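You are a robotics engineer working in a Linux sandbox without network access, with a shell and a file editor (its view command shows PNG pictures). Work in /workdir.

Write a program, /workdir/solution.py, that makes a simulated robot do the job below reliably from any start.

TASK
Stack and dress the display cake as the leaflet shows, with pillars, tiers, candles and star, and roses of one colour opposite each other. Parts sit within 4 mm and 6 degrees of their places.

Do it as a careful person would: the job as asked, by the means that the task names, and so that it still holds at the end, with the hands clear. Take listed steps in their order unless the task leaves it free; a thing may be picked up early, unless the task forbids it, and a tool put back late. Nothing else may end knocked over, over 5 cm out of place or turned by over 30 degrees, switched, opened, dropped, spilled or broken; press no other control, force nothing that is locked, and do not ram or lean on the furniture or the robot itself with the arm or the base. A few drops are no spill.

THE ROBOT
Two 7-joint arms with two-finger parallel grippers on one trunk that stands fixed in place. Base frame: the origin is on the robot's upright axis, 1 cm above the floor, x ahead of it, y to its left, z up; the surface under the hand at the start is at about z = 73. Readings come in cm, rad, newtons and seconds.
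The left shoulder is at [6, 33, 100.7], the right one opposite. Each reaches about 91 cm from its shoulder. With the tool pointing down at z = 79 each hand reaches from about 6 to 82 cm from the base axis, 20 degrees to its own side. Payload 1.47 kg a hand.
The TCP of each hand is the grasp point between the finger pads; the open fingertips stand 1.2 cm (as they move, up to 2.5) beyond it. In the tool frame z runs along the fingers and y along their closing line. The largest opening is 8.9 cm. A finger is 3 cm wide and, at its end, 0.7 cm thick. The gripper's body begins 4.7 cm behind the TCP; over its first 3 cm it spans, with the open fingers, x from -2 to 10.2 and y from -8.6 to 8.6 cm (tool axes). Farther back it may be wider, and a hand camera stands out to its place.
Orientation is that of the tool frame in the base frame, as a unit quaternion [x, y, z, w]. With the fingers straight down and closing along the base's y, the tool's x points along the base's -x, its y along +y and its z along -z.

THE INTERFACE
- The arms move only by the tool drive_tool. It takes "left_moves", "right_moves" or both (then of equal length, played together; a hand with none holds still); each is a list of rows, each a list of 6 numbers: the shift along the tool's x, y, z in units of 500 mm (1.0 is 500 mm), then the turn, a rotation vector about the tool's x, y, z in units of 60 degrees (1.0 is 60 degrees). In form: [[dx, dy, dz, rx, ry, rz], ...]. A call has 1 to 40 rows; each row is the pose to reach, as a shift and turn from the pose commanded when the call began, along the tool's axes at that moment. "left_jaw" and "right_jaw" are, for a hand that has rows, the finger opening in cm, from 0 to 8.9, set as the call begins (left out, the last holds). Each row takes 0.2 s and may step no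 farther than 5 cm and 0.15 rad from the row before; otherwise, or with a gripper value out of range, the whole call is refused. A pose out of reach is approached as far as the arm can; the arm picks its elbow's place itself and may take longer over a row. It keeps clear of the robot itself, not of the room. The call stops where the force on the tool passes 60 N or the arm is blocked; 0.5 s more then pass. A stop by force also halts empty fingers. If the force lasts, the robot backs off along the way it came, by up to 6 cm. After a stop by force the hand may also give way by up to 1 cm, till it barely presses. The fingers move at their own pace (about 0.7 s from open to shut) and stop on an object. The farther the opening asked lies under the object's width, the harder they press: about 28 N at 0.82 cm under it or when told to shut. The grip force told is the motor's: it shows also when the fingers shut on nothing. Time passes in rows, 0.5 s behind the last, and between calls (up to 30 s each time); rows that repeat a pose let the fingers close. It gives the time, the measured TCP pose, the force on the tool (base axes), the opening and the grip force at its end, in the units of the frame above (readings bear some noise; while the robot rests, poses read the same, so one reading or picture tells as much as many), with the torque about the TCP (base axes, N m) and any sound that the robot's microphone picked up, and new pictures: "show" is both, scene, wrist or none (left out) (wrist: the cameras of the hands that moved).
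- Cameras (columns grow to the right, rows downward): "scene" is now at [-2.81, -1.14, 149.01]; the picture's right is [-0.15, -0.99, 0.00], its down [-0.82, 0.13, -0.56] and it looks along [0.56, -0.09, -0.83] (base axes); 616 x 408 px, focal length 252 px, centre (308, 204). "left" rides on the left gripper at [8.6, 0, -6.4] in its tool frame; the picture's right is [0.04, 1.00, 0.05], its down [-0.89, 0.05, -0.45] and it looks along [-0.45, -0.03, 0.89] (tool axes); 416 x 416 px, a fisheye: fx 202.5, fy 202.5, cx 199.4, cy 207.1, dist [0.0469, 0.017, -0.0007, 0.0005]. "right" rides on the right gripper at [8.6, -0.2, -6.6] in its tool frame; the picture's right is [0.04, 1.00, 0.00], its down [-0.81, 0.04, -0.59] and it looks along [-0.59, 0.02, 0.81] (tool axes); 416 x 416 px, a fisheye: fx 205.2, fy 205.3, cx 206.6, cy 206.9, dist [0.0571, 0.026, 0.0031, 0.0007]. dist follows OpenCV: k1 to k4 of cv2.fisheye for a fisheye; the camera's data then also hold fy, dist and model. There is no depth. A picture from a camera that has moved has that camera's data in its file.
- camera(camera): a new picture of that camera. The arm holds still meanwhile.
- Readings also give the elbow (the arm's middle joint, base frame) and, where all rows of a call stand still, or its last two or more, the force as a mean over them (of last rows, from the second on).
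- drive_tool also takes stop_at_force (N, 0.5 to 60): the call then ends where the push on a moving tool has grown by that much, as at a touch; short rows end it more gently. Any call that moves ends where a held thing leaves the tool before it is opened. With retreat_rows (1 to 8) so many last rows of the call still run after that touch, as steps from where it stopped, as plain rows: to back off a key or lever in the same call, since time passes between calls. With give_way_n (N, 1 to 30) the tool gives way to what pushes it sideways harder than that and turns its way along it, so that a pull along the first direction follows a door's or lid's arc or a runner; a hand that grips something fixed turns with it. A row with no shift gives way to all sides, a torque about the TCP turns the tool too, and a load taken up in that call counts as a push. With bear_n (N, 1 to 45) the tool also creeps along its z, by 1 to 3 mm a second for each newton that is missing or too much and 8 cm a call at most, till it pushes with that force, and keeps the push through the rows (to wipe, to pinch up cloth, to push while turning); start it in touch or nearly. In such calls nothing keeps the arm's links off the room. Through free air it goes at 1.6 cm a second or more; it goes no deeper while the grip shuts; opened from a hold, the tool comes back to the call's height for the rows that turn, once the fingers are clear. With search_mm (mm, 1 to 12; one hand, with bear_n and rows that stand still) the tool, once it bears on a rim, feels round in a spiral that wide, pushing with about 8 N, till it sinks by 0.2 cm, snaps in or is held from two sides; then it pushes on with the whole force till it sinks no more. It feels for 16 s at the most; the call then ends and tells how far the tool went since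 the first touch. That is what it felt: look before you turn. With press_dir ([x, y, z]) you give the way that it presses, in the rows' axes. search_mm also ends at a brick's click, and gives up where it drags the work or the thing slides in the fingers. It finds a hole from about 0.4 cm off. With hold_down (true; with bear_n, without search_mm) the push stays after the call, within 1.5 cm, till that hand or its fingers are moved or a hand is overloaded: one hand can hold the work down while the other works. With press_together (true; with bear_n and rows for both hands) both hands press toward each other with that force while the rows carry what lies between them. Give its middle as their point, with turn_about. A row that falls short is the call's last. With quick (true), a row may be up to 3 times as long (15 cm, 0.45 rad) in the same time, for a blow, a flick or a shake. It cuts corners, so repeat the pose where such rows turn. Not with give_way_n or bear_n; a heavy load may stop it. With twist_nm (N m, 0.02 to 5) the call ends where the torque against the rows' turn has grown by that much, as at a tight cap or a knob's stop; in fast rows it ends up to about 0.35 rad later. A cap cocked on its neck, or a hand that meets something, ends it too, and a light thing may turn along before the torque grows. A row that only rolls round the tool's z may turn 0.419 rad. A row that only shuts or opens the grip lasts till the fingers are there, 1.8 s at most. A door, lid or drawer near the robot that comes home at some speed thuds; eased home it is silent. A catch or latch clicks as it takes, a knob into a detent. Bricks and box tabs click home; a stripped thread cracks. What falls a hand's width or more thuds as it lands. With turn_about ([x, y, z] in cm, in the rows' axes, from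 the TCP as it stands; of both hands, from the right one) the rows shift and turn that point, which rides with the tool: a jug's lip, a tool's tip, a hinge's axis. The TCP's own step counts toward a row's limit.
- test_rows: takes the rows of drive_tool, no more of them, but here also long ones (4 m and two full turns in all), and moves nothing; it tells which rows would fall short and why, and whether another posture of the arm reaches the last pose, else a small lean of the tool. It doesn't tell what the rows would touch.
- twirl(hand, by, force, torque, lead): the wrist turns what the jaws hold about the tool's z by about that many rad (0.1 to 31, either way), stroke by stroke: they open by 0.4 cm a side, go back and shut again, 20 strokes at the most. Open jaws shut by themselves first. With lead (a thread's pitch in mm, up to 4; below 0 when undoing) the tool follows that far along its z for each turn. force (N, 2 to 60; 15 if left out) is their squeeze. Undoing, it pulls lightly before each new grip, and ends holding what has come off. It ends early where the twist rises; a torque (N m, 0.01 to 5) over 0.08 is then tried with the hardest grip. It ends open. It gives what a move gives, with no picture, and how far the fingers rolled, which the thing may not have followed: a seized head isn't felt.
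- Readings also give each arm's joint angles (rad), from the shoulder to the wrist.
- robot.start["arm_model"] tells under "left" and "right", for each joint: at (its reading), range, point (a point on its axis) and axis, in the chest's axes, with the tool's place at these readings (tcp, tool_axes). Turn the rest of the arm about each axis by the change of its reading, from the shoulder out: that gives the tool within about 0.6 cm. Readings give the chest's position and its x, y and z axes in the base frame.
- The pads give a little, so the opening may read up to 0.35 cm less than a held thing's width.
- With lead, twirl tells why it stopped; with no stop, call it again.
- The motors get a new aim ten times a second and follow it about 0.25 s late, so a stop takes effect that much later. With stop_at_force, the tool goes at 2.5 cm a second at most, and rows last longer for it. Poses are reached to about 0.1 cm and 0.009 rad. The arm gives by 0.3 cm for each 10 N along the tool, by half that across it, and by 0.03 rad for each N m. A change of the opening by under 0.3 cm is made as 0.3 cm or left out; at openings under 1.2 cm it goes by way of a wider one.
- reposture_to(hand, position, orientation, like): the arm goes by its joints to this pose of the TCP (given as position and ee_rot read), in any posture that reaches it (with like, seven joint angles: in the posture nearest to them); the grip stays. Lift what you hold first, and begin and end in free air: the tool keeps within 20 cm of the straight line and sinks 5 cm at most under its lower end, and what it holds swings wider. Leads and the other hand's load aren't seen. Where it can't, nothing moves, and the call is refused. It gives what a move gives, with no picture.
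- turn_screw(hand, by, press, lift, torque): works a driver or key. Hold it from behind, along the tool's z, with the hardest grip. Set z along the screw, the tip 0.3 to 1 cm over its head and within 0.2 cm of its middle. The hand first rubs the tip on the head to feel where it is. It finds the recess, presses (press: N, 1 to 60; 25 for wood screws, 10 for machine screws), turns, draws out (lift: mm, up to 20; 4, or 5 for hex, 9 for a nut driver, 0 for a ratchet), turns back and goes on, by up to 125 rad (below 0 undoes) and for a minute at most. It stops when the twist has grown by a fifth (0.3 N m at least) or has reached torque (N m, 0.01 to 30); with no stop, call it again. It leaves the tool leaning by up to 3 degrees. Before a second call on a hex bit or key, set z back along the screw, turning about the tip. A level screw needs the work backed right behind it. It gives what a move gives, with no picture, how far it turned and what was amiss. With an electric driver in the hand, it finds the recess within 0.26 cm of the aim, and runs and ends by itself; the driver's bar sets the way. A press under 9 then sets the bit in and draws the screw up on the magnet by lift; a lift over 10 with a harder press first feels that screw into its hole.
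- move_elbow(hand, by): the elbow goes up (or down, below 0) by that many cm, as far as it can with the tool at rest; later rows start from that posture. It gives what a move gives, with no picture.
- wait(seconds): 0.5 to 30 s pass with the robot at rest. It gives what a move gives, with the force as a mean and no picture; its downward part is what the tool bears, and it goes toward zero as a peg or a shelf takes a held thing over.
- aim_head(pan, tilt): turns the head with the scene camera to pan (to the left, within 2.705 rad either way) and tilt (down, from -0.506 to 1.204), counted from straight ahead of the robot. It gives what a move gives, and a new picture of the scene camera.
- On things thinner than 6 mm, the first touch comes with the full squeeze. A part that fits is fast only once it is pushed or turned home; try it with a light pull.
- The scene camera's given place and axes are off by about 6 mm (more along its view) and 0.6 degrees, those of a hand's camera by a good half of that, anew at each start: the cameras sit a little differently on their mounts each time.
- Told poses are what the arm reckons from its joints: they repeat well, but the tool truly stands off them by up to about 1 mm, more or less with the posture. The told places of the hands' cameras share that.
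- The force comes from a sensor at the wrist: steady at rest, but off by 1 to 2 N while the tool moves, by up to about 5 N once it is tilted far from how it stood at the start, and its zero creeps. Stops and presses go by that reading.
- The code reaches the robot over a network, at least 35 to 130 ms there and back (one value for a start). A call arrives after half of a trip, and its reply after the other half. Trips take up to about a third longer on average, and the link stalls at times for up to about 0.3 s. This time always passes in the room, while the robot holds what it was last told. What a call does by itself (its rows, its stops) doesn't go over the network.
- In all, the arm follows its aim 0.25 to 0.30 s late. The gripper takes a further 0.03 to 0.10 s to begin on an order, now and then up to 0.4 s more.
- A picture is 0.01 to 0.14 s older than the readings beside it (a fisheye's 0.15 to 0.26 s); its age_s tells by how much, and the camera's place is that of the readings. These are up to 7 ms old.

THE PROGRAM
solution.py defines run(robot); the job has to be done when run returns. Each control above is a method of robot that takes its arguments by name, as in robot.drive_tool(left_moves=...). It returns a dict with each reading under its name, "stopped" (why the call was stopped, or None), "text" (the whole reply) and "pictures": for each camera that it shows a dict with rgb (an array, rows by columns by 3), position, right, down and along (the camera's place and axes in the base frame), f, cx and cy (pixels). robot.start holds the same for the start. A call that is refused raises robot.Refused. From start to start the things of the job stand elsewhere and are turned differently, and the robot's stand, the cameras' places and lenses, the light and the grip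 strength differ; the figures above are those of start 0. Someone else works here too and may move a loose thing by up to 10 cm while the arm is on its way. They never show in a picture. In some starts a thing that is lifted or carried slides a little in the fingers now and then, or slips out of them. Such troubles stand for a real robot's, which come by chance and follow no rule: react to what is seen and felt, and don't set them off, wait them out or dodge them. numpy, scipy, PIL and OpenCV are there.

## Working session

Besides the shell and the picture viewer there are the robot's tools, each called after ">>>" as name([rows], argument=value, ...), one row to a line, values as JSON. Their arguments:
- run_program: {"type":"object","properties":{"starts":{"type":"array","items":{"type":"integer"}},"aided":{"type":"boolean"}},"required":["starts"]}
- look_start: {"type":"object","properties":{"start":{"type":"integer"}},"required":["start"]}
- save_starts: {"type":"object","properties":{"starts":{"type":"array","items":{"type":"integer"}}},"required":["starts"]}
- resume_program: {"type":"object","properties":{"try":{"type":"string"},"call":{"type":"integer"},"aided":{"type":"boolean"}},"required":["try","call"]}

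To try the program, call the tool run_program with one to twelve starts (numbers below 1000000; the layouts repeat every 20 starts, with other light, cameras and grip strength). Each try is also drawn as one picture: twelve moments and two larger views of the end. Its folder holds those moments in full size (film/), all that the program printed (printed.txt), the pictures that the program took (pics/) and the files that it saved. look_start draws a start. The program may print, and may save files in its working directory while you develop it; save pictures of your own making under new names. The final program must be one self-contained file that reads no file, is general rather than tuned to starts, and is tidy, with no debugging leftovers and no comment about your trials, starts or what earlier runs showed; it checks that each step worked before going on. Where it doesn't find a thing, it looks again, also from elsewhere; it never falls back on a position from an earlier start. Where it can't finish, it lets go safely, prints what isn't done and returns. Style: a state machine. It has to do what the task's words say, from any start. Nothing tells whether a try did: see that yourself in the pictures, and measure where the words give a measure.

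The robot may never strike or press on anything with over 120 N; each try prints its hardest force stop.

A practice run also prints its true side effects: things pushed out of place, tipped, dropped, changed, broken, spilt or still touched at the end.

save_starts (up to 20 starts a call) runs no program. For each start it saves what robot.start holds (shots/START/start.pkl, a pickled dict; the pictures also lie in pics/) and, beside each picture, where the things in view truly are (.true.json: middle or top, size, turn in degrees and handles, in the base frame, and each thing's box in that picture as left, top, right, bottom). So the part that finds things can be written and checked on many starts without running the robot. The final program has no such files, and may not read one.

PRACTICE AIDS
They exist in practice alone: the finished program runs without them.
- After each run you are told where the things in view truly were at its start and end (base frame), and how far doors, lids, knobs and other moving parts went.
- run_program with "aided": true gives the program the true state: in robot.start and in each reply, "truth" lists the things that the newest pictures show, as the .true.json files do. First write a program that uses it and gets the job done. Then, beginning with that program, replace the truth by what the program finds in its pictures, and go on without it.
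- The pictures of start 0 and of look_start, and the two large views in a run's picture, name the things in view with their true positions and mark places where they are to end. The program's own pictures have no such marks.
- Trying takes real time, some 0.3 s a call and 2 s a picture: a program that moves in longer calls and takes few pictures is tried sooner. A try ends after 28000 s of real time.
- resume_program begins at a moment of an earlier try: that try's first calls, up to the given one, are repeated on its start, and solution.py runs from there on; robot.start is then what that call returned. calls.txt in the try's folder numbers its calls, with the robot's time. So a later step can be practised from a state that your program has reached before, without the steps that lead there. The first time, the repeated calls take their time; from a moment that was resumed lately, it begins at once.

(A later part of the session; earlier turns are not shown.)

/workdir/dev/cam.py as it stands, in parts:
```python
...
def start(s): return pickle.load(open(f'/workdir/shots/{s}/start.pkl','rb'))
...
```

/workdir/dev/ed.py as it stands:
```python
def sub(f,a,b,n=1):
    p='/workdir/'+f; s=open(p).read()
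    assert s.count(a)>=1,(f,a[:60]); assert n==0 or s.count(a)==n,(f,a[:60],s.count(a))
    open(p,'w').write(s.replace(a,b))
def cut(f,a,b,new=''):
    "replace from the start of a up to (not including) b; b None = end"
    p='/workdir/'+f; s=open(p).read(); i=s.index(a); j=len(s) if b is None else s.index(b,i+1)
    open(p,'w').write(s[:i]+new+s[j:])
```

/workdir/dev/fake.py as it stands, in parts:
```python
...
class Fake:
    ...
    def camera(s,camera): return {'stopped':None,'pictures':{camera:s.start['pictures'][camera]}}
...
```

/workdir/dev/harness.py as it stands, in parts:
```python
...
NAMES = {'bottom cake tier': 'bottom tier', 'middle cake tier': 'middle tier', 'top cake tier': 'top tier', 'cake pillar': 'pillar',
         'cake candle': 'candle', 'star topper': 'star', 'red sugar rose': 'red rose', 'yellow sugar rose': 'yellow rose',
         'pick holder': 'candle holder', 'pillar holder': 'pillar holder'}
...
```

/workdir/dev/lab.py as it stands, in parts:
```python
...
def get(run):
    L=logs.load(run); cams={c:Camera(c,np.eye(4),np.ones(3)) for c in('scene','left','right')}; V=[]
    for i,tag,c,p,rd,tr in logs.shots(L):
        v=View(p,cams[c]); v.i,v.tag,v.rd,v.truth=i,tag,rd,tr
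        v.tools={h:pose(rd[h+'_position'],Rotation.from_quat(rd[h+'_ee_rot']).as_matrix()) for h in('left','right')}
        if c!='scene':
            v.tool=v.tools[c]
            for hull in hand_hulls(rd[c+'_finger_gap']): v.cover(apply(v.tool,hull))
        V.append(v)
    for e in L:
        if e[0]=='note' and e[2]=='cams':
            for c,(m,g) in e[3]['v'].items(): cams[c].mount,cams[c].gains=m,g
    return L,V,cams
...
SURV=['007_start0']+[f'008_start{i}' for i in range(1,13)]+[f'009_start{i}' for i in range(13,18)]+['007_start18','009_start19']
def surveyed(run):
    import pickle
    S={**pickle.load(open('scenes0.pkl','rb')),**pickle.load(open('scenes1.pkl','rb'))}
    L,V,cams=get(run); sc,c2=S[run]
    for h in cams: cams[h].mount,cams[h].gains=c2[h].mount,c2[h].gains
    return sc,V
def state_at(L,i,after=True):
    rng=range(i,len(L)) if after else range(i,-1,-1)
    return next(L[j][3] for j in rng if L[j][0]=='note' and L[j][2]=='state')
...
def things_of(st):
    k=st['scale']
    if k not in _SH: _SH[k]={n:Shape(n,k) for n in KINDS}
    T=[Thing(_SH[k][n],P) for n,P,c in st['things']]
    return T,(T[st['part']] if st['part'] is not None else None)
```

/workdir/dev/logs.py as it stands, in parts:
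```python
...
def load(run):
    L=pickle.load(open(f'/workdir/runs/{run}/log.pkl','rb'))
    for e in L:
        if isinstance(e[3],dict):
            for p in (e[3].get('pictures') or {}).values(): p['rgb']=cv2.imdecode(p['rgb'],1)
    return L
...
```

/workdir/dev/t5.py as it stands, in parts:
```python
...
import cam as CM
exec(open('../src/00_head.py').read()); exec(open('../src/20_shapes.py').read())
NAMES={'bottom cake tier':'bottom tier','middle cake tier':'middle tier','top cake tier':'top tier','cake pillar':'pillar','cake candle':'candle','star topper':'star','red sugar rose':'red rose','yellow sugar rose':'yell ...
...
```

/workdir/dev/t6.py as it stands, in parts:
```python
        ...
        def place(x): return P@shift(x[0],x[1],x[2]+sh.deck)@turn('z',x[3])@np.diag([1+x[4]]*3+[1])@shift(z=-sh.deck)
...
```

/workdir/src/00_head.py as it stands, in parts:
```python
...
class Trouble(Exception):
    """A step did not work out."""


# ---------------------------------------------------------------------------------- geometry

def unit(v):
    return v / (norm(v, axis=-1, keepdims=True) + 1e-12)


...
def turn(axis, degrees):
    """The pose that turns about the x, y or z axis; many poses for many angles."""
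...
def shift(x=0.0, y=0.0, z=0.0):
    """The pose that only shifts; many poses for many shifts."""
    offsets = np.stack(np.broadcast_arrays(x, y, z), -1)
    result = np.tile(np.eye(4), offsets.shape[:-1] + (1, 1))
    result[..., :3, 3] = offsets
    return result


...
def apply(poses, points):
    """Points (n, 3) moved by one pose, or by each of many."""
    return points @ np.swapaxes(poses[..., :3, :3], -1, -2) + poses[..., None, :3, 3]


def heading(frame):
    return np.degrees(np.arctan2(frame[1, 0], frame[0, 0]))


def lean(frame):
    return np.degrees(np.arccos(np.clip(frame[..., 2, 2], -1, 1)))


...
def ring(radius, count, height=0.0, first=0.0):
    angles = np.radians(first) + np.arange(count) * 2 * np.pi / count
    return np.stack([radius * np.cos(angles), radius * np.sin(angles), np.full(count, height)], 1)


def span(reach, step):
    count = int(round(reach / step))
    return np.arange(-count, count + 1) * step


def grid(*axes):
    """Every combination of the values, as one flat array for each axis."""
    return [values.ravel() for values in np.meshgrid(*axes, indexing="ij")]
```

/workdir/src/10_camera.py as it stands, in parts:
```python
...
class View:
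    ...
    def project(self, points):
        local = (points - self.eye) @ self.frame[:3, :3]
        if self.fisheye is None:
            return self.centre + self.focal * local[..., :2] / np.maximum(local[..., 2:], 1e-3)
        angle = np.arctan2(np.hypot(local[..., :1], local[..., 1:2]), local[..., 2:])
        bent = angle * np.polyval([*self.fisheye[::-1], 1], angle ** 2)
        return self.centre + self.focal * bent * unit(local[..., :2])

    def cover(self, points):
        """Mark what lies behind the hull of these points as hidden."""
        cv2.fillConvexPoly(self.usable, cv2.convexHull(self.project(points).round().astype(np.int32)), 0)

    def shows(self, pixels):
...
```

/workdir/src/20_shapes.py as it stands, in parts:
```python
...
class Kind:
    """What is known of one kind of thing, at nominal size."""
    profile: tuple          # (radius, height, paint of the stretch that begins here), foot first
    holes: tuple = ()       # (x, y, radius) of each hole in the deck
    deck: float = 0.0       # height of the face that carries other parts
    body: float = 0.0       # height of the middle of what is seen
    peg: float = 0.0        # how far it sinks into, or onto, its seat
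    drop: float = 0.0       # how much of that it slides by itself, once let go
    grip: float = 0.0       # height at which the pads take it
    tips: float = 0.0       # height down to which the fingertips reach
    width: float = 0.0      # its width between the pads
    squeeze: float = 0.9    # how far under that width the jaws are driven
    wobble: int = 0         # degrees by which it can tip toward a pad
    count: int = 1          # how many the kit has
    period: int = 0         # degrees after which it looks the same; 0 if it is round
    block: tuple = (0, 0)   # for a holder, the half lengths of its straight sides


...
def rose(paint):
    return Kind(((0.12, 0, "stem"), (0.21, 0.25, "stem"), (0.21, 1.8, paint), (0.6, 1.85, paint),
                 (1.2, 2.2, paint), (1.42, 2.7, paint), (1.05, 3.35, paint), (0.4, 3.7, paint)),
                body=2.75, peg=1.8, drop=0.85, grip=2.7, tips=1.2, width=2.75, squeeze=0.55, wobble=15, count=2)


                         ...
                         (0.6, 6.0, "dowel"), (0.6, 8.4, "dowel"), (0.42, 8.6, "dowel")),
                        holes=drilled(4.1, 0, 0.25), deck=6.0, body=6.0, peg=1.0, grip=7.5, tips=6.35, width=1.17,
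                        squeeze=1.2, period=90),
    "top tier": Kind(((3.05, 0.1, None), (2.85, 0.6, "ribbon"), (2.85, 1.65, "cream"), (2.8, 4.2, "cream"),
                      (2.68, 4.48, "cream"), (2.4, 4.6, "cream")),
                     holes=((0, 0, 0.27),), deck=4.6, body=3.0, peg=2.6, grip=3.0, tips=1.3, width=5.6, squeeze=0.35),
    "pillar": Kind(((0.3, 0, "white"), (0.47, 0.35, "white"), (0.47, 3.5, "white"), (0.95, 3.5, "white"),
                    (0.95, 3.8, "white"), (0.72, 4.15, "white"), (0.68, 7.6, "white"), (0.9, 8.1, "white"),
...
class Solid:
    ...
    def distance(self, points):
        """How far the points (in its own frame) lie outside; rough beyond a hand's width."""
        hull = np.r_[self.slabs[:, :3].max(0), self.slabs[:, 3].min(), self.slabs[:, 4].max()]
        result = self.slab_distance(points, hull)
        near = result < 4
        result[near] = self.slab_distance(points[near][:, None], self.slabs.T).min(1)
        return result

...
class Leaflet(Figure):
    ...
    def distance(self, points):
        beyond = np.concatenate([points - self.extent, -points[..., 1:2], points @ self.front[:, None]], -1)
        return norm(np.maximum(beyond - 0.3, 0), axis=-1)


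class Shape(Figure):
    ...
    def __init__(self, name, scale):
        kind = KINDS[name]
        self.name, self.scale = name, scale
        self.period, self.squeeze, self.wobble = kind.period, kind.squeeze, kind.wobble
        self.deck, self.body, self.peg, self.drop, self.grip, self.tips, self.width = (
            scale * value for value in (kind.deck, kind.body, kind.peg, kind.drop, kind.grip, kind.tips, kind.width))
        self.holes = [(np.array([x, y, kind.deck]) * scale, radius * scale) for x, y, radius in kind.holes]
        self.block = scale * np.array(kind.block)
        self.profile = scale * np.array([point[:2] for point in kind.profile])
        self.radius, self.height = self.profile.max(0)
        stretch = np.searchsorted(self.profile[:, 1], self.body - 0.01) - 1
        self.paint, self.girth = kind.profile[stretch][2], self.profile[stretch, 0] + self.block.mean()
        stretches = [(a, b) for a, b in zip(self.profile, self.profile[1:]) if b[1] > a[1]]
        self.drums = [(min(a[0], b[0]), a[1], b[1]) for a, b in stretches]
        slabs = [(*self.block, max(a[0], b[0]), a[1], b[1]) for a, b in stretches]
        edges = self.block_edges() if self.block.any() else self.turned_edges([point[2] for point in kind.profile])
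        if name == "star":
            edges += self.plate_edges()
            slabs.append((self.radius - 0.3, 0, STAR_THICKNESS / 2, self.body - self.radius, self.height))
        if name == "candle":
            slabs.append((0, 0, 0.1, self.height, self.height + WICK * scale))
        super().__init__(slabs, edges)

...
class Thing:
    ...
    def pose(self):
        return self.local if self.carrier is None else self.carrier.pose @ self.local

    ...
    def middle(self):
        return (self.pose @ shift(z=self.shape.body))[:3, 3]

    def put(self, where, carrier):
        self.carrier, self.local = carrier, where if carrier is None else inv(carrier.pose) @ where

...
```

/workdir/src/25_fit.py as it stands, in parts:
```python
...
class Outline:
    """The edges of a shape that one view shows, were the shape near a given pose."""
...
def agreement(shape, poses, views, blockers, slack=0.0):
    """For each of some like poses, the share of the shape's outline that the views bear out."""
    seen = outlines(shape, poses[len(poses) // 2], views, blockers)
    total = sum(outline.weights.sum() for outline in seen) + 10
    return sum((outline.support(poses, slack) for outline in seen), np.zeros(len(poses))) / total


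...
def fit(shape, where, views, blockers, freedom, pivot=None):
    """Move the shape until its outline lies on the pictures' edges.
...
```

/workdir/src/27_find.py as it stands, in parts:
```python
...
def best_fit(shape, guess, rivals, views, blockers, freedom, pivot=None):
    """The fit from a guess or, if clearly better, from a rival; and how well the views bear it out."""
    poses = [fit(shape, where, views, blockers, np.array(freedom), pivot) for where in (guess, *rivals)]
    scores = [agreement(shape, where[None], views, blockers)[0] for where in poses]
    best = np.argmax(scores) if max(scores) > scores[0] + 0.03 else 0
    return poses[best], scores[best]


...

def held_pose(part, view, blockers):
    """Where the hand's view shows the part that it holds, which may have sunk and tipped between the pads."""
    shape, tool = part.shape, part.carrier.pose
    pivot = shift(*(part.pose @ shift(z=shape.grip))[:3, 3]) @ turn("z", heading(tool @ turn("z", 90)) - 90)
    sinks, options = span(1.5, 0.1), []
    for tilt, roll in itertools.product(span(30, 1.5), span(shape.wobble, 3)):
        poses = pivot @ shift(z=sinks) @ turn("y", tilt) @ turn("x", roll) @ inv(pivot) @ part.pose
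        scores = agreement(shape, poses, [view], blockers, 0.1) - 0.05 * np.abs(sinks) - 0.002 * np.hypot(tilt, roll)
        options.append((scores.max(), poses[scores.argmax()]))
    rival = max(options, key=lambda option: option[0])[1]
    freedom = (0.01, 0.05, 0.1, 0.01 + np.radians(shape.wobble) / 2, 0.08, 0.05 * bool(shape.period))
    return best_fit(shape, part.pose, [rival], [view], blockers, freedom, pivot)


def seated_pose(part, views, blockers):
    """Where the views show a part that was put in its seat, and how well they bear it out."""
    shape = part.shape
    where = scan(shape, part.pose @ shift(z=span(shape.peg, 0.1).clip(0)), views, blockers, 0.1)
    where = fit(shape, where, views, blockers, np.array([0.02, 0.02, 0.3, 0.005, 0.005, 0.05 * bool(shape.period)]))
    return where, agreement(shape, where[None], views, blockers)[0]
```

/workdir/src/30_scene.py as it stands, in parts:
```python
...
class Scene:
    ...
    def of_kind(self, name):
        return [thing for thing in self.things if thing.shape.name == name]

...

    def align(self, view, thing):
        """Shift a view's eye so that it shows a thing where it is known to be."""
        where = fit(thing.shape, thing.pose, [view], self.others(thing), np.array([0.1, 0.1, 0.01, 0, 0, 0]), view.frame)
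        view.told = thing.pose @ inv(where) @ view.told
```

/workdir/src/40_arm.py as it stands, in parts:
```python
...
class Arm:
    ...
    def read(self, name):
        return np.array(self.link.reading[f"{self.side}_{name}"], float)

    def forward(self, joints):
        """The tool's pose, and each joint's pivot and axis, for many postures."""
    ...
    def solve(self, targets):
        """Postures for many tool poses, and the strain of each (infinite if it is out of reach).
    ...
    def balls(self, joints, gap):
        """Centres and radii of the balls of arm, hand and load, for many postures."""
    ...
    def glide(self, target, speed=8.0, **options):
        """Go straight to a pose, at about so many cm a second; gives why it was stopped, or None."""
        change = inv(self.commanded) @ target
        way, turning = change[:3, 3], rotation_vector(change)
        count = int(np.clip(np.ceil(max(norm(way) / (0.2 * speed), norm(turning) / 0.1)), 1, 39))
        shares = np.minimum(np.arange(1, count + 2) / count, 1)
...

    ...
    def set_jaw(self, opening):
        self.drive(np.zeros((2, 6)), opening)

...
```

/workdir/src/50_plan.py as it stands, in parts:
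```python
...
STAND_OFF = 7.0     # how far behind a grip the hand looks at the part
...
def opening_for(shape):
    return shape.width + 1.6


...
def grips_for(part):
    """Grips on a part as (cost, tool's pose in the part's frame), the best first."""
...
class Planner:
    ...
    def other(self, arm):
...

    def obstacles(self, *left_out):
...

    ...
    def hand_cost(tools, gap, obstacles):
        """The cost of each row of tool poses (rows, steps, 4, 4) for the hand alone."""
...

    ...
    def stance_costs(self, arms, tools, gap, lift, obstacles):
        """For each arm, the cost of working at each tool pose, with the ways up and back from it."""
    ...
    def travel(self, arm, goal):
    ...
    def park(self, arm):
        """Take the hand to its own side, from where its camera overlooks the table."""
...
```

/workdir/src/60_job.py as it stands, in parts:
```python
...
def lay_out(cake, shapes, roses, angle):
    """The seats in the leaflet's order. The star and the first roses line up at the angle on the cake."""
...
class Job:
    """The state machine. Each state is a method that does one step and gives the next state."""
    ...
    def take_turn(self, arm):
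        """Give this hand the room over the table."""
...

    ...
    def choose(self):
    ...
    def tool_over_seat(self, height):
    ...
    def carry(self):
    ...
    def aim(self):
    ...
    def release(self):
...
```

View /workdir/pics/m.png

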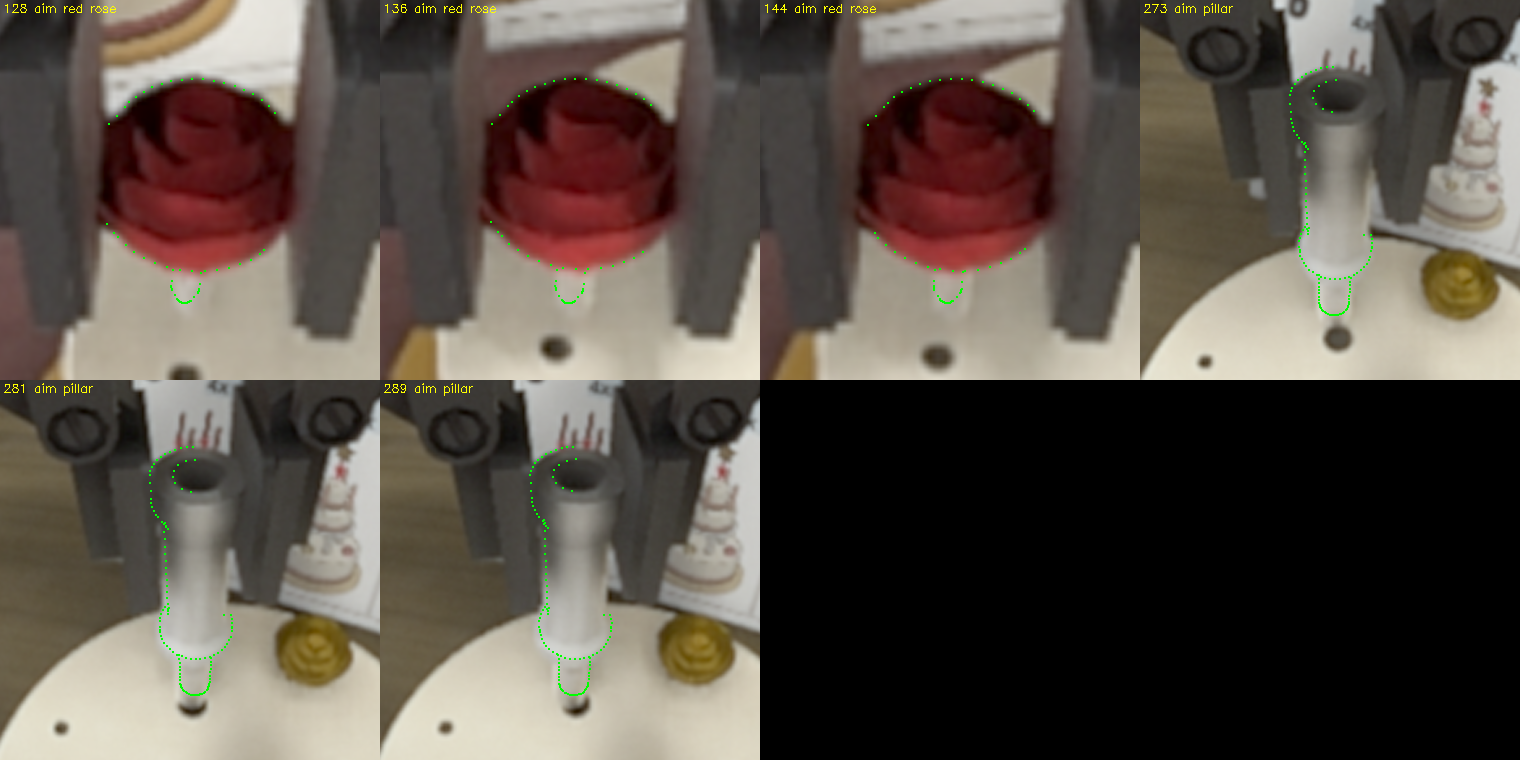

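```bash
cd /workdir/dev; cat > held.py <<'E'
from lab import *
class Hand:
    def __init__(s,P): s.pose=P
def carries(run):
    "yield (things, part with prior pose at first aim, reference view, aim view, truth)"
    L,V,cams=get(run)
    for j,e in enumerate(L):
        if e[0]=='note' and e[2]=='state' and e[3]['state']=='GRASP' and e[3]['next']=='CARRY':
            rd={}
            for x in L[:j]:
                if x[0]!='note': rd.update(x[3])
            h=e[3]['arm']; T,p=things_of(e[3]); local=inv(pose(rd[h+'_position'],Rotation.from_quat(rd[h+'_ee_rot']).as_matrix()))@p.pose
            ref=[v for v in V if v.i<j][-1]; aim=[v for v in V if v.i>j and v.camera.name==h]
            if not aim or not aim[0].tag.startswith('aim'): continue
            v=aim[0]; p.carrier=Hand(v.tool); p.local=local
            c=(p.pose@shift(z=p.shape.height/2))[:3,3]; ts=[t for t in v.truth if NAMES.get(t['name'])==p.shape.name]
            yield T,p,ref,v,min(ts,key=lambda t:norm(np.array(t['centre'])-c)) if ts else None
RUNS=['010_start3','010_start11','010_start16']+[f'011_start{i}' for i in(1,2,3,4,5,7)]
E
cat > t21.py <<'E'
from held import *
for run in RUNS:
    for T,p,ref,v,t in carries(run):
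        sh=p.shape
        if 'tier' in sh.name: continue
        B=[x for x in T if x is not p]; tool=v.tool
        def f(view):
            P=view.tool@p.local
            pivot=shift(*(P@shift(z=sh.grip))[:3,3])@turn('z',heading(view.tool@turn('z',90))-90)
            fr=np.array((0.01,0.05,0.1,0.01+np.radians(sh.wobble)/2,0.08,0))
            W=fit(sh,P,[view],B,fr,pivot); return (inv(view.tool)@W-p.local)[:3,3]*10,agreement(sh,P[None],[view],B)[0],agreement(sh,W[None],[view],B)[0]
        a,b=f(ref),f(v); W,s=held_pose(p,v,B)
        print(run[1:3]+run[9:],v.i,sh.name[:3],'ref',a[0].round(1),'aim',b[0].round(1),f'{b[1]:.2f}>{b[2]:.2f}','full',((inv(tool)@W-p.local)[:3,3]*10).round(1),f'{s:.2f}','tilt',t and t['tilt'])
E
python t21.py | tr -s ' '
```

```text
103 98 yel ref [-0.4 -0.1 -0.2] aim [ 0.1 3.4 -1.6] 0.27>0.64 full [-1.4 3.8 -2. ] 0.69 tilt 6
103 143 red ref [-0.1 0.4 -0.4] aim [ 0.7 -1.3 -0.4] 0.38>0.48 full [-0.8 3. -1. ] 0.58 tilt 5
1011 93 red ref [ 1.4 -0. -0. ] aim [1.2 0.5 0.2] 0.54>0.70 full [0.1 0.6 1.7] 0.80 tilt 0
1011 139 yel ref [ 1.7 0.4 -0.1] aim [ 2.4 -0.2 -0.8] 0.67>0.65 full [ 2.4 -0.2 -0.8] 0.65 tilt 1
1011 185 yel ref [ 1.5 0.3 -0.8] aim [ 1.1 0.9 -0.4] 0.56>0.66 full [ 1.1 0.9 -0.4] 0.66 tilt 1
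1011 228 red ref [ 0.6 0.2 -0.1] aim [-0.4 0.3 0.4] 0.76>0.76 full [-0.4 0.3 0.4] 0.76 tilt 1
1011 267 pil ref [-4.9 -0.3 -0.8] aim [0.2 0.1 0.1] 0.52>0.53 full [-2.2 0.1 -3.2] 0.63 tilt 1
1011 317 pil ref [-0.8 0.1 -0.2] aim [ 0.2 0.2 -0.1] 0.67>0.68 full [ 0.2 0.2 -0.1] 0.68 tilt 0
1011 363 pil ref [-7. -1.4 -0.9] aim [ 0.7 -0.3 0.1] 0.35>0.36 full [-2.8 -0.4 -3.3] 0.53 tilt 1
1016 99 red ref [-0.4 0.1 0.3] aim [-0.1 -0.1 0.1] 0.54>0.54 full [-0.1 -0.1 0.1] 0.54 tilt 0
111 99 yel ref [-1.5 0.7 -0.6] aim [-1.6 0.4 -0.5] 0.64>0.73 full [-1.6 0.4 -0.5] 0.73 tilt 1
111 135 red ref [-1.9 1.4 0.4] aim [ 0.3 -1.3 -0.7] 0.20>0.19 full [ -2.9 -4.4 -10.2] 0.83 tilt 10
111 171 red ref [-0.1 -0.2 0. ] aim [-1.4 -1.1 0.3] 0.78>0.77 full [-1.4 -1.1 0.3] 0.77 tilt 1
111 207 yel ref [-0.7 0.5 0. ] aim [-0.7 -0.7 0.1] 0.77>0.84 full [-0.7 -0.7 0.1] 0.84 tilt 1
111 243 pil ref [-0.4 -1.2 -0.5] aim [ 0. -1.5 -0.4] 0.63>0.72 full [ 0. -1.5 -0.4] 0.72 tilt 1
111 279 pil ref [-0.4 0.6 -0.3] aim [-0.5 1.2 -0.1] 0.75>0.78 full [-0.5 1.2 -0.1] 0.78 tilt 0
111 315 pil ref [-3.7 -0.6 -0.4] aim [-0.4 0.5 0.1] 0.65>0.65 full [-0.4 0.5 0.1] 0.65 tilt 0
111 350 pil ref [-0.2 -0.4 0. ] aim [ 0.1 -0.4 -0.1] 0.64>0.65 full [ 0.1 -0.4 -0.1] 0.65 tilt 0
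112 95 yel ref [-0. -0.2 -0.1] aim [-0.3 0. -0.2] 0.76>0.75 full [-0.3 0. -0.2] 0.75 tilt 0
112 128 red ref [ 0.4 -0.4 -0.3] aim [-2.6 0.6 0.1] 0.56>0.67 full [-2.6 0.6 0.1] 0.67 tilt 0
113 95 yel ref [ 0.3 0.5 -0.3] aim [ 0.2 0.5 -0.1] 0.61>0.62 full [ 0.2 0.5 -0.1] 0.62 tilt 1
114 95 yel ref [-0.6 0.1 0.1] aim [-1. 0.5 0. ] 0.71>0.79 full [-1. 0.5 0. ] 0.79 tilt 1
114 130 red ref [-1.6 -0.8 -0.1] aim [-0.8 -0.2 -0.3] 0.84>0.77 full [-0.8 -0.2 -0.3] 0.77 tilt 0
114 166 red ref [-1.3 0.3 0.5] aim [-1. -0.2 0.1] 0.78>0.75 full [-1. -0.2 0.1] 0.75 tilt 0
114 200 yel ref [-0.6 -0.4 0.3] aim [-1.5 -0.6 0. ] 0.68>0.70 full [-1.5 -0.6 0. ] 0.70 tilt 0
114 236 pil ref [-3.2 -0.5 -0.1] aim [0.6 0.1 0.3] 0.55>0.58 full [0.6 0.1 0.3] 0.58 tilt 0
114 271 pil ref [-3.7 -0.4 -0.1] aim [-3.4 -0.9 -0.3] 0.50>0.59 full [-3.4 -0.9 -0.3] 0.59 tilt 1
114 306 pil ref [-4. -0.6 -0.3] aim [-0. -1.3 -0. ] 0.57>0.64 full [-0. -1.3 -0. ] 0.64 tilt 0
114 341 pil ref [-0.6 -0.6 -0.1] aim [-0.8 -1.1 0.6] 0.61>0.60 full [-0.8 -1.1 0.6] 0.60 tilt 0
115 98 yel ref [ 0.9 -0.1 -0.3] aim [0.5 0.2 0.2] 0.44>0.48 full [0.5 0.2 0.2] 0.48 tilt 0
115 132 red ref [ 0. -0.2 0.2] aim [ 0.1 -1.7 0.6] 0.40>0.55 full [ 0.1 -1.7 0.6] 0.55 tilt 0
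115 167 red ref [ 0.3 -0.1 -0.4] aim [-0.3 0.3 0.4] 0.67>0.74 full [-0.3 0.3 0.4] 0.74 tilt 1
115 207 yel ref [ 1. 0. -0.2] aim [-0. -2.5 -3.3] 0.42>0.71 full [-0. -2.5 -3.3] 0.71 tilt 10
115 243 pil ref [-1.4 -0. 0.2] aim [-0.7 -0.6 0. ] 0.78>0.83 full [-0.7 -0.6 0. ] 0.83 tilt 0
115 278 pil ref [-0.8 -0.4 -0. ] aim [-0.9 -0.9 0.1] 0.69>0.71 full [-0.9 -0.9 0.1] 0.71 tilt 0
115 313 pil ref [-0.8 -0.5 -0.1] aim [ 0.1 -0. 0.1] 0.76>0.77 full [ 0.1 -0. 0.1] 0.77 tilt 0
115 348 pil ref [-0.4 -1.5 -0.2] aim [-0.2 -0.7 -0.5] 0.65>0.69 full [-0.2 -0.7 -0.5] 0.69 tilt 1
117 95 yel ref [ 0.5 0.8 -0.5] aim [-0.2 0.9 0.6] 0.50>0.57 full [-0.2 0.9 0.6] 0.57 tilt 0
117 201 red ref [-0.7 0. 0.2] aim [-0.8 -0.6 0.5] 0.71>0.77 full [-1.4 -0.8 0.5] 0.81 tilt 0
117 237 yel ref [-0.2 -0.7 0.3] aim [-1.1 -0.8 0.5] 0.63>0.71 full [-1.1 -0.8 0.5] 0.71 tilt 0
117 273 pil ref [-0.5 0.2 -0.6] aim [ 0.3 0.6 -0.1] 0.67>0.67 full [-3.8 0.5 -0.3] 0.71 tilt 0
```

```bash
cd /workdir/dev; cat > t22.py <<'E'
from held import *
def drift(part, before, after):
    shape=part.shape
    outline=Outline(shape,part.pose,after,[])
    depths=np.array([1.0,2.0,3.5,5.0])
    pts=outline.points[None]-outline.outward[None]*(depths[:,None]*outline.pixel)[...,None]
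    mask=np.zeros(after.usable.shape,np.uint8)
    for a,b in zip(shape.profile,shape.profile[1:]):
        P=np.vstack([ring(a[0],16,a[1]),ring(b[0],16,b[1])]); cv2.fillConvexPoly(mask,cv2.convexHull(after.project(apply(part.pose,P)).round().astype(np.int32)),1)
    mask=cv2.erode(mask,np.ones((3,3),np.uint8))&after.usable
    px=np.argwhere(mask)[:,::-1].astype(np.float32)
    def rel(v):
        g=np.log(cv2.GaussianBlur(v.rgb,(0,0),1.0)+0.05)
        return np.dstack(np.gradient(g,axis=(0,1)))
    A,B=rel(before),rel(after); offs=np.stack(grid(span(4,.25),span(4,.25)),1)
    a=A[mask>0]; m=(px[None]+offs[:,None]).astype(np.float32)
    b=np.concatenate([cv2.remap(B[...,k:k+3].copy(),m,None,cv2.INTER_CUBIC) for k in(0,3)],2)
    a=a/np.sqrt((a**2).sum(-1,keepdims=True)+0.06**2); b=b/np.sqrt((b**2).sum(-1,keepdims=True)+0.06**2)
    n=unit(b.reshape(len(offs),-1))@unit(a.ravel())
    return offs[n.argmax()],n.max(),n[len(n)//2]
out=[]
for run in RUNS:
    for T,p,ref,v,t in carries(run):
        o,a,b=drift(p,ref,v); c=(p.pose@shift(z=p.shape.height/2))[:3,3]
        out.append(f"{run[1:3]+run[9:]}/{v.i} {p.shape.name[:3]} {o[0]:.2f},{o[1]:.2f} {a:.2f} {b:.2f} t{t and t['tilt']} dz{t['centre'][2]-c[2]:.1f}")
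for i in range(0,len(out),2): print(' | '.join(out[i:i+2]))
E
python t22.py
```

```text
103/98 yel 0.25,2.00 0.52 0.29 t6 dz0.2 | 103/143 red -1.00,1.50 0.53 0.37 t5 dz0.1
1011/93 red 0.00,0.50 0.56 0.54 t0 dz0.1 | 1011/139 yel 0.00,0.00 0.72 0.72 t1 dz0.1
1011/185 yel 0.00,0.00 0.78 0.78 t1 dz0.1 | 1011/228 red 0.25,0.00 0.73 0.72 t1 dz0.0
1011/267 pil -0.25,0.00 0.83 0.83 t1 dz0.1 | 1011/317 pil -0.25,0.00 0.85 0.84 t0 dz0.1
1011/363 pil 0.50,0.00 0.76 0.76 t1 dz0.1 | 1016/99 red 0.00,0.00 0.68 0.68 t0 dz-0.0
111/99 yel 0.25,0.00 0.69 0.69 t1 dz0.1 | 111/135 red 4.00,-2.50 0.19 0.00 t10 dz1.1
111/171 red 0.25,0.00 0.80 0.80 t1 dz0.1 | 111/207 yel 0.25,0.00 0.79 0.79 t1 dz0.1
111/243 pil -0.25,0.00 0.77 0.77 t1 dz0.0 | 111/279 pil 0.25,-0.25 0.80 0.79 t0 dz-0.0
111/315 pil 0.00,0.00 0.81 0.81 t0 dz0.0 | 111/350 pil 0.00,0.00 0.83 0.83 t0 dz0.1
111/384 mid 0.00,-0.25 0.68 0.68 t0 dz0.1 | 112/95 yel 0.00,0.00 0.79 0.79 t0 dz0.0
112/128 red 0.00,0.00 0.86 0.86 t0 dz0.0 | 113/95 yel -0.25,-0.25 0.75 0.73 t1 dz0.0
114/95 yel 0.00,0.00 0.80 0.80 t1 dz-0.0 | 114/130 red -0.25,0.00 0.70 0.69 t0 dz0.1
114/166 red -0.50,0.00 0.71 0.70 t0 dz0.0 | 114/200 yel 0.00,0.00 0.84 0.84 t0 dz0.0
114/236 pil 0.75,0.25 0.76 0.74 t0 dz0.1 | 114/271 pil 0.50,0.00 0.80 0.79 t1 dz0.0
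114/306 pil 0.25,0.00 0.63 0.62 t0 dz0.0 | 114/341 pil 0.00,0.25 0.72 0.71 t0 dz-0.0
114/375 mid 0.00,0.00 0.72 0.72 t0 dz0.0 | 114/411 top 0.00,-0.25 0.73 0.73 t0 dz-0.1
115/98 yel 0.25,0.00 0.69 0.69 t0 dz-0.0 | 115/132 red 0.50,0.25 0.77 0.76 t0 dz-0.1
115/167 red 0.25,0.25 0.57 0.56 t1 dz-0.0 | 115/207 yel -2.00,4.00 0.53 0.27 t10 dz0.3
115/243 pil 0.00,0.00 0.75 0.75 t0 dz0.0 | 115/278 pil 0.00,-0.25 0.79 0.79 t0 dz-0.0
115/313 pil 0.00,-0.25 0.81 0.81 t0 dz-0.0 | 115/348 pil 0.00,-0.25 0.78 0.78 t1 dz-0.0
115/383 mid 0.00,0.00 0.56 0.56 t0 dz-0.0 | 117/95 yel 0.00,0.00 0.80 0.80 t0 dz-0.1
117/201 red 0.50,0.00 0.69 0.68 t0 dz-0.1 | 117/237 yel 0.25,-0.25 0.65 0.65 t0 dz-0.0
117/273 pil 0.00,0.00 0.78 0.78 t0 dz-0.1
```

```bash
cd /workdir/dev; cat > t23.py <<'E'
from lab import *
from fake import Fake
def reading(L,i):
    rd={}
    for x in L[:i+1]:
        if x[0]!='note' and 'refused' not in x[3]: rd.update(x[3])
    return rd
L,V,c=get('011_start5'); job=Job(Fake(L[0][3],None)); a=job.arms[1]
for i in(199,201):
    q0=np.array(reading(L,i-1)['right_joint angles']); q1=np.array(L[i][2]['like']); print(q0,q1); print(a.forward(np.linspace(q0,q1,7))[0][:,:3,3].T)
for run in ['010_start3','010_start11','010_start16']+[f'011_start{i}' for i in(1,2,3,4,5,7)]:
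    L=logs.load(run); n=0; dev=[]
    for i,e in enumerate(L):
        if e[0]=='reposture_to':
            n+=1; h=e[2]['hand']
            if 'refused' in e[3]: print(run,i,e[1],h,np.array(reading(L,i-1)[h+'_position']),np.array(e[2]['position']))
            else: dev.append(np.abs(np.array(e[3][h+'_joint angles'])-e[2]['like']).max())
    print(run,n,np.sort(dev)[-4:])
print(a.pivots,a.limits,a.axes.T)
E
python t23.py
```

```text
[ 0.1   0.83 -0.22  1.24  0.51  0.63  2.53] [-0.25  0.18  0.76  2.26 -0.87  0.36 -2.08]
[[ 83.1   79.75  76.12  71.96  67.    61.04  54.1 ]
 [-34.35 -31.38 -26.91 -21.58 -15.98 -10.73  -6.53]
 [ 89.52  88.63  88.69  89.4   90.23  90.51  89.65]]
[ 1.83  0.46 -1.26  2.29  0.68  0.28  3.06] [-0.25  0.26  0.75  2.25 -1.07  0.36 -1.92]
[[54.09 53.07 51.69 50.84 51.03 52.25 54.1 ]
 [-6.59 -8.1  -8.53 -8.02 -7.14 -6.52 -6.53]
 [89.63 83.23 79.33 78.11 79.34 82.55 87.08]]
010_start3 49 [0.14 0.16 0.18 0.18]
010_start11 69 [0.1  0.1  0.12 0.15]
010_start16 110 [0.14 0.15 0.18 0.19]
011_start1 130 carry red rose right [ 75.91 -31.52  94.02] [57.88  1.04 94.07]
011_start1 68 [0.05 0.06 0.09 0.1 ]
011_start2 30 [0.05 0.05 0.05 0.06]
011_start3 29 [0.06 0.07 0.08 0.08]
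011_start4 70 [0.07 0.11 0.13 0.13]
011_start5 199 carry yellow rose right [ 83.09 -34.32  89.55] [54.1  -6.53 89.65]
011_start5 65 [0.07 0.08 0.21 3.19]
011_start7 63 [0.13 0.13 0.19 0.21]
[[  6.02 -33.   100.71]
 [  6.02 -33.   100.71]
 [  0.91 -42.93 127.8 ]
 [  5.45 -40.86 129.42]
 [ 35.74 -23.36 126.34]
 [ 35.74 -23.36 126.34]
 [ 42.12 -19.22 116.64]] [[-3.05 -2.02 -3.05 -0.05 -3.05 -1.66 -3.05]
 [ 3.05  2.06  3.05  3.16  3.05  3.11  3.05]] [[ 0.   -0.89 -0.17 -0.47  0.8  -0.54  0.  ]
 [ 0.    0.46 -0.34  0.85  0.52  0.84  0.  ]
 [ 1.    0.    0.92  0.22 -0.3   0.   -1.  ]]
```

```bash
cd /workdir; ls runs/011_start3/film; python -c "
import cv2,glob
f=sorted(glob.glob('runs/011_start3/film/*'))
im=cv2.imread(f[-3]); print(im.shape); cv2.imwrite('pics/m.png',im)"
```

```text
00_0s.png
01_13s.png
02_35s.png
03_50s.png
04_64s.png
05_84s.png
06_97s.png
07_120s.png
08_159s.png
09_178s.png
10_214s.png
11_233s.png
(400, 640, 3)
```

View /workdir/pics/m.png

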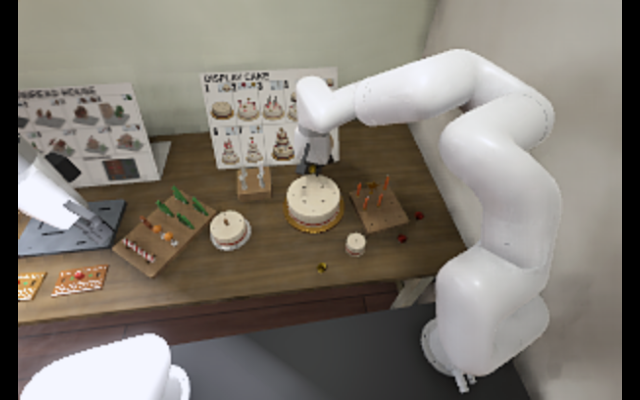

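```bash
cd /workdir/dev; cat >> lab.py <<'E'
def reading(L,i):
    rd={}
    for x in L[:i+1]:
        if x[0]!='note' and 'refused' not in x[3]: rd.update(x[3])
    return rd
E
cat > t23.py <<'E'
from held import *
from fake import Fake
rows=[]
for run in RUNS+SURV[1:13]:
    L=logs.load(run); job=Job(Fake(L[0][3],None))
    for i,e in enumerate(L):
        if e[0]=='reposture_to':
            h=e[2]['hand']; a=job.arms[h=='right']; q0=np.array(reading(L,i-1)[h+'_joint angles']); q1=np.array(e[2]['like'])
            T,P,A=a.forward(np.linspace(q0,q1,20)); cam=apply(T,np.array([[9.2,0,-8.3]]))[:,0]
            d=cam-P[:,5]; dist=norm(np.cross(d,A[:,4]),axis=1)
            rows.append((abs(q1-q0)[6],dist.min(),'refused' in e[3],run,i))
            if 'refused' in e[3]: print(run,i,q0,q1,dist.min().round(1),e[3]['refused'])
print([(round(r[0],2),r[2]) for r in sorted(rows)[-14:]]); print([(round(r[1],1),r[2]) for r in sorted(rows,key=lambda r:r[1])[:12]])
E
python t23.py | sed 's/np.float64//g'
cat > t24.py <<'E'
from lab import *
from fake import Fake
L,V,c=get('011_start3'); sc,_=surveyed(SURV[3]); st=state_at(L,len(L)-1,False)
job=Job(Fake(reading(L,len(L)-1),None)); sc.trunk=job.scene.trunk; job.scene=job.planner.scene=sc; pl=job.planner
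T,p=things_of(st); sc.things=T; a=job.arms[0]; print(st['arm'],a.pose[:3,3],job.arms[1].pose[:3,3],sc.known_to)
goal=p.pose@st['grip']@shift(z=-STAND_OFF); print(goal)
q,s=a.solve(goal[None]); path=np.linspace(a.read('joint angles'),q[0],9); print(path[[0,-1]]); C,R=a.balls(path,4.3)
for o in pl.obstacles()+[job.arms[1]]:
    d=o.distance(C)-R
    if d.min()<3: print(getattr(getattr(o,'shape',None),'name',type(o).__name__),o.pose[:3,3],d.min(1).round(1),d.argmin(1))
E
python t24.py
```

```text
011_start1 130 [ 0.12  0.67 -0.2   1.25  0.31  1.02  2.46] [ 0.38  0.36  0.26  1.73 -0.25  0.82 -2.62] 3.1 it found no way there; nothing moved
011_start5 199 [ 0.1   0.83 -0.22  1.24  0.51  0.63  2.53] [-0.25  0.18  0.76  2.26 -0.87  0.36 -2.08] 7.1 it found no way there; nothing moved
[((5.3), False), ((5.36), False), ((5.36), False), ((5.36), False), ((5.36), False), ((5.36), False), ((5.4), False), ((5.4), False), ((5.43), False), ((5.44), False), ((5.46), False), ((5.47), False), ((5.47), False), ((5.62), False)]
[((0.1), False), ((0.5), False), ((0.8), False), ((0.9), False), ((1.0), False), ((1.0), False), ((1.1), False), ((1.2), False), ((1.2), False), ((1.3), False), ((1.3), False), ((1.4), False)]
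left [ 30.   36.1 138.7] [ 30.04 -29.97 107.7 ] 26.03505903632896
[[ -0.97   0.     0.26  32.76]
 [  0.     1.     0.   -31.04]
 [ -0.26   0.    -0.97  83.77]
 [  0.     0.     0.     1.  ]]
[[-0.16  0.03  0.04  0.49  0.    2.62  2.49]
 [ 1.26  0.86 -0.03  1.18 -0.26  1.03 -1.77]]
Arm [ 30.04 -29.97 107.7 ] [41.4 39.9 37.8 33.9 24.8 14.8  5.5 -6.3 -4.8] [2 2 2 5 5 5 5 4 6]
```

```bash
cd /workdir/dev; cat > t25.py <<'E'
from held import *
for run in RUNS[3:]:
    L=logs.load(run); o=run+' '
    for i,e in enumerate(L):
        if e[0]=='note' and e[2]=='state':
            s=e[3]
            if s['state']=='INSERT' and s['next']=='RELEASE': h=(s['things'][s['part']][1]-s['seat'])[2,3]
            if s['state']=='VERIFY': o+=f"{s['things'][s['part']][0][0]} {h:.1f}>{(s['checked'][0]-s['seat'])[2,3]:.2f}/{s['checked'][1]:.2f} | "
    print(o)
E
python t25.py
cat > t24.py <<'E'
from lab import *
import cam
from fake import Fake
k=14
sc,V=surveyed(SURV[k]); job=Job(Fake(cam.start(k),None)); sc.trunk=job.scene.trunk; job.scene=job.planner.scene=sc; pl=job.planner
for a in job.arms: pl.park(a)
job.seats=lay_out(sc.cake,sc.shapes,('red rose','yellow rose'),0)[4:]
route=pl.route
def r2(a,goal):
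    try: return route(a,goal)
    except Trouble:
        q,s=a.solve(goal[None]); path=np.linspace(a.read('joint angles'),q[0],9); print(a.pose[:3,3],goal[:3,3],path[[0,-1]]); C,R=a.balls(path,a.read('finger_gap'))
        for o in pl.obstacles(a.load)+[pl.other(a)]:
            d=o.distance(C)-R
            if d.min()<2: print(getattr(getattr(o,'shape',None),'name',type(o).__name__),o.pose[:3,3],d.min(1).round(1),d.argmin(1))
        raise SystemExit
pl.route=r2
for _ in range(4):
    job.choose(); a,p=job.arm,job.part; job.take_turn(a); a.set_jaw(opening_for(p.shape))
    pl.travel(a,p.pose@job.grip@shift(z=-STAND_OFF)); a.glide(p.pose@job.grip); a.set_jaw(p.shape.width); a.load=p; p.put(p.pose,a); a.glide(shift(z=p.shape.peg+1.5)@a.pose)
    job.carry(); a.glide(job.tool_over_seat(p.shape.drop)); job.release()
E
python t24.py
```

```text
011_start1 y 0.8>0.07/0.83 | r 1.9>0.00/0.86 | r 0.7>-0.05/0.79 | y 0.5>0.07/0.88 | p 0.0>0.07/0.78 | p 0.0>0.03/0.82 | p -0.0>0.08/0.83 | p 0.0>0.13/0.70 | 
011_start2 y 0.8>0.15/0.88 | 
011_start3 y 0.8>0.20/0.88 | 
011_start4 y 0.8>0.15/0.89 | r 0.9>0.03/0.86 | r 0.8>-0.07/0.81 | y 0.8>0.12/0.89 | p 0.0>0.10/0.80 | p -0.1>0.07/0.76 | p 0.0>-0.00/0.65 | p -0.0>0.05/0.81 | m 0.2>0.86/0.23 | 
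011_start5 y 0.7>0.13/0.58 | r 0.8>0.05/0.60 | r 0.7>0.17/0.37 | y 1.2>-0.12/0.52 | p 0.0>-0.01/0.77 | p 0.0>0.07/0.76 | p -0.0>0.10/0.82 | p 0.1>0.03/0.84 | 
011_start7 y 0.8>0.14/0.90 | r 0.7>-0.03/0.88 | y 0.6>0.06/0.70 | 
```

```bash
cd /workdir/dev; cat > e1.py <<'E'
from ed import *
sub('src/00_head.py','''    """A step did not work out."""
''','''    """A step did not work out."""


class NoWay(Trouble):
    """A move is not possible; nothing was touched."""
''')
f='src/20_shapes.py'
sub(f,'''    wobble: int = 0  ''','''    soft: bool = False      # whether it narrows as a whole in a grip
    rest: int = 90          # the lean, in degrees, at which it is best set down on the table
    wobble: int = 0  ''')
sub(f,'''width=2.75, squeeze=0.55, wobble=15, count=2)''','''width=2.75, squeeze=0.55, rest=62, wobble=16,
                count=2)''')
sub(f,'''width=1.17,
                        squeeze=1.2, period=90)''','''width=1.2,
                        squeeze=0.28, soft=True, rest=0, period=90)''')
sub(f,'''width=5.6, squeeze=0.35),''','''width=5.6,
                     squeeze=0.35, soft=True, rest=0),''')
sub(f,'''self.period, self.squeeze, self.wobble = kind.period, kind.squeeze, kind.wobble''','''self.period, self.squeeze, self.soft, self.rest, self.wobble = (
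            kind.period, kind.squeeze, kind.soft, kind.rest, kind.wobble)''')
f='src/27_find.py'
cut(f,'def held_pose','def seated_pose','''def unmoved(part, before, after):
    """Whether two views of a hand show the part that it holds in the same place."""
    mask = np.zeros_like(after.usable)
    for low, high in zip(part.shape.profile, part.shape.profile[1:]):
        rims = apply(part.pose, np.vstack([ring(radius, 16, height) for radius, height in (low, high)]))
        cv2.fillConvexPoly(mask, after.hull(rims), 1)
    pixels = np.argwhere(cv2.erode(mask, np.ones((3, 3))) & after.usable)[:, ::-1]
    offsets = np.stack(grid(span(3, 0.5), span(3, 0.5)), 1)

    def relief(view, places):
        slopes = np.gradient(np.log(cv2.GaussianBlur(view.rgb, (0, 0), 1) + 0.05), axis=(0, 1))
        slopes = np.dstack([cv2.remap(slope, places.astype(np.float32), None, cv2.INTER_CUBIC) for slope in slopes])
        return unit((slopes / np.hypot(norm(slopes, axis=2, keepdims=True), 0.06)).reshape(len(places), -1))

    alike = relief(after, pixels + offsets[:, None]) @ relief(before, pixels[None])[0]
    return alike[len(offsets) // 2] > max(0.42, alike.max() - 0.05)


def held_pose(part, view, blockers):
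    """Where the hand's view shows a part that has slid and tipped between the pads, and how clearly."""
    shape, hand = part.shape, part.carrier
    pivot = shift(*(part.pose @ shift(z=shape.grip))[:3, 3]) @ turn("z", heading(hand.pose @ turn("z", 90)) - 90)
    squash = np.diag([1, hand.read("finger_gap") / shape.width if shape.soft else 1, 1, 1])
    held, (x, z), options = squash @ inv(pivot) @ part.pose, grid(span(0.9, 0.3), span(1.5, 0.15)), []
    for tilt, roll in itertools.product(span(30, 2), span(shape.wobble, 4)):
        poses = pivot @ shift(x, 0, z) @ turn("y", tilt) @ turn("x", roll) @ held
        scores = agreement(shape, poses, [view], blockers, 0.1) - 0.04 * np.hypot(2 * x, z) - 0.003 * np.hypot(tilt, roll)
        options.append((scores.max(), poses[scores.argmax()]))
    rival = max(options, key=lambda option: option[0])[1]
    freedom = (0.05, 0.05, 0.1, 0.01 + np.radians(shape.wobble) / 2, 0.08, 0.05 * bool(shape.period))
    where, score = best_fit(shape, pivot @ held, [rival], [view], blockers, freedom, pivot)
    return where @ inv(pivot @ held) @ part.pose, score


''')
f='src/10_camera.py'
sub(f,'''    def cover(self, points):
        """Mark what lies behind the hull of these points as hidden."""
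        cv2.fillConvexPoly(self.usable, cv2.convexHull(self.project(points).round().astype(np.int32)), 0)
''','''    def hull(self, points):
        return cv2.convexHull(self.project(points).round().astype(np.int32))

    def cover(self, points):
        """Mark what lies behind the hull of these points as hidden."""
        cv2.fillConvexPoly(self.usable, self.hull(points), 0)
''')
f='src/30_scene.py'
cut(f,'\n    def align(self',None,'\n\n')
E
python e1.py; tail -c 300 ../src/30_scene.py
cat > t24.py <<'E'
from lab import *
import cam
from fake import Fake
k=0
sc,V=surveyed(SURV[k]); job=Job(Fake(cam.start(k),None)); sc.trunk=job.scene.trunk; job.scene=job.planner.scene=sc; pl=job.planner
p=min(sc.of_kind('yellow rose'),key=lambda t:norm(t.middle[:2]-(59.3,-34.9)))
for t in sc.things:
    if norm(t.middle-p.middle)<14: print(t.shape.name,t.middle,round(heading(t.pose)))
print(sc.wall[:3,3],heading(sc.wall))
for cost,grip in grips_for(p):
    tools=p.pose@turn('z',np.arange(0,360,15))@grip
    h=pl.hand_cost(tools[:,None],opening_for(p.shape),pl.obstacles(p)); c=pl.stance_costs(job.arms,tools,opening_for(p.shape),3.3,pl.obstacles(p))
    print(round(180-lean(grip)),np.flatnonzero(np.isfinite(h))*15,h.min().round(1),[x.min().round(1) for x in c])
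E
python t24.py | sed 's/np.float64//g'
```

```text
f, thing, views):
        """Bring a thing's pose up to date; false if the views do not show it where it was."""
        where, score = located(thing.shape, thing.pose, views, self.others(thing), 0.5)
        if score > SEEN:
            thing.put(where, thing.carrier)
        return score > SEEN


candle holder [ 57.43 -26.04  75.77] 100
yellow rose [ 59.28 -34.86  75.93] 0
candle [ 57.5  -26.11  79.36] 100
candle [ 64.63 -30.23  79.36] 100
star [ 63.73 -25.02  79.99] -119
[ 55.   -48.4   73.61] 4.0
0 [] inf [(inf), (inf)]
15 [] inf [(inf), (inf)]
30 [] inf [(inf), (inf)]
15 [] inf [(inf), (inf)]
45 [] inf [(inf), (inf)]
30 [] inf [(inf), (inf)]
45 [] inf [(inf), (inf)]
```

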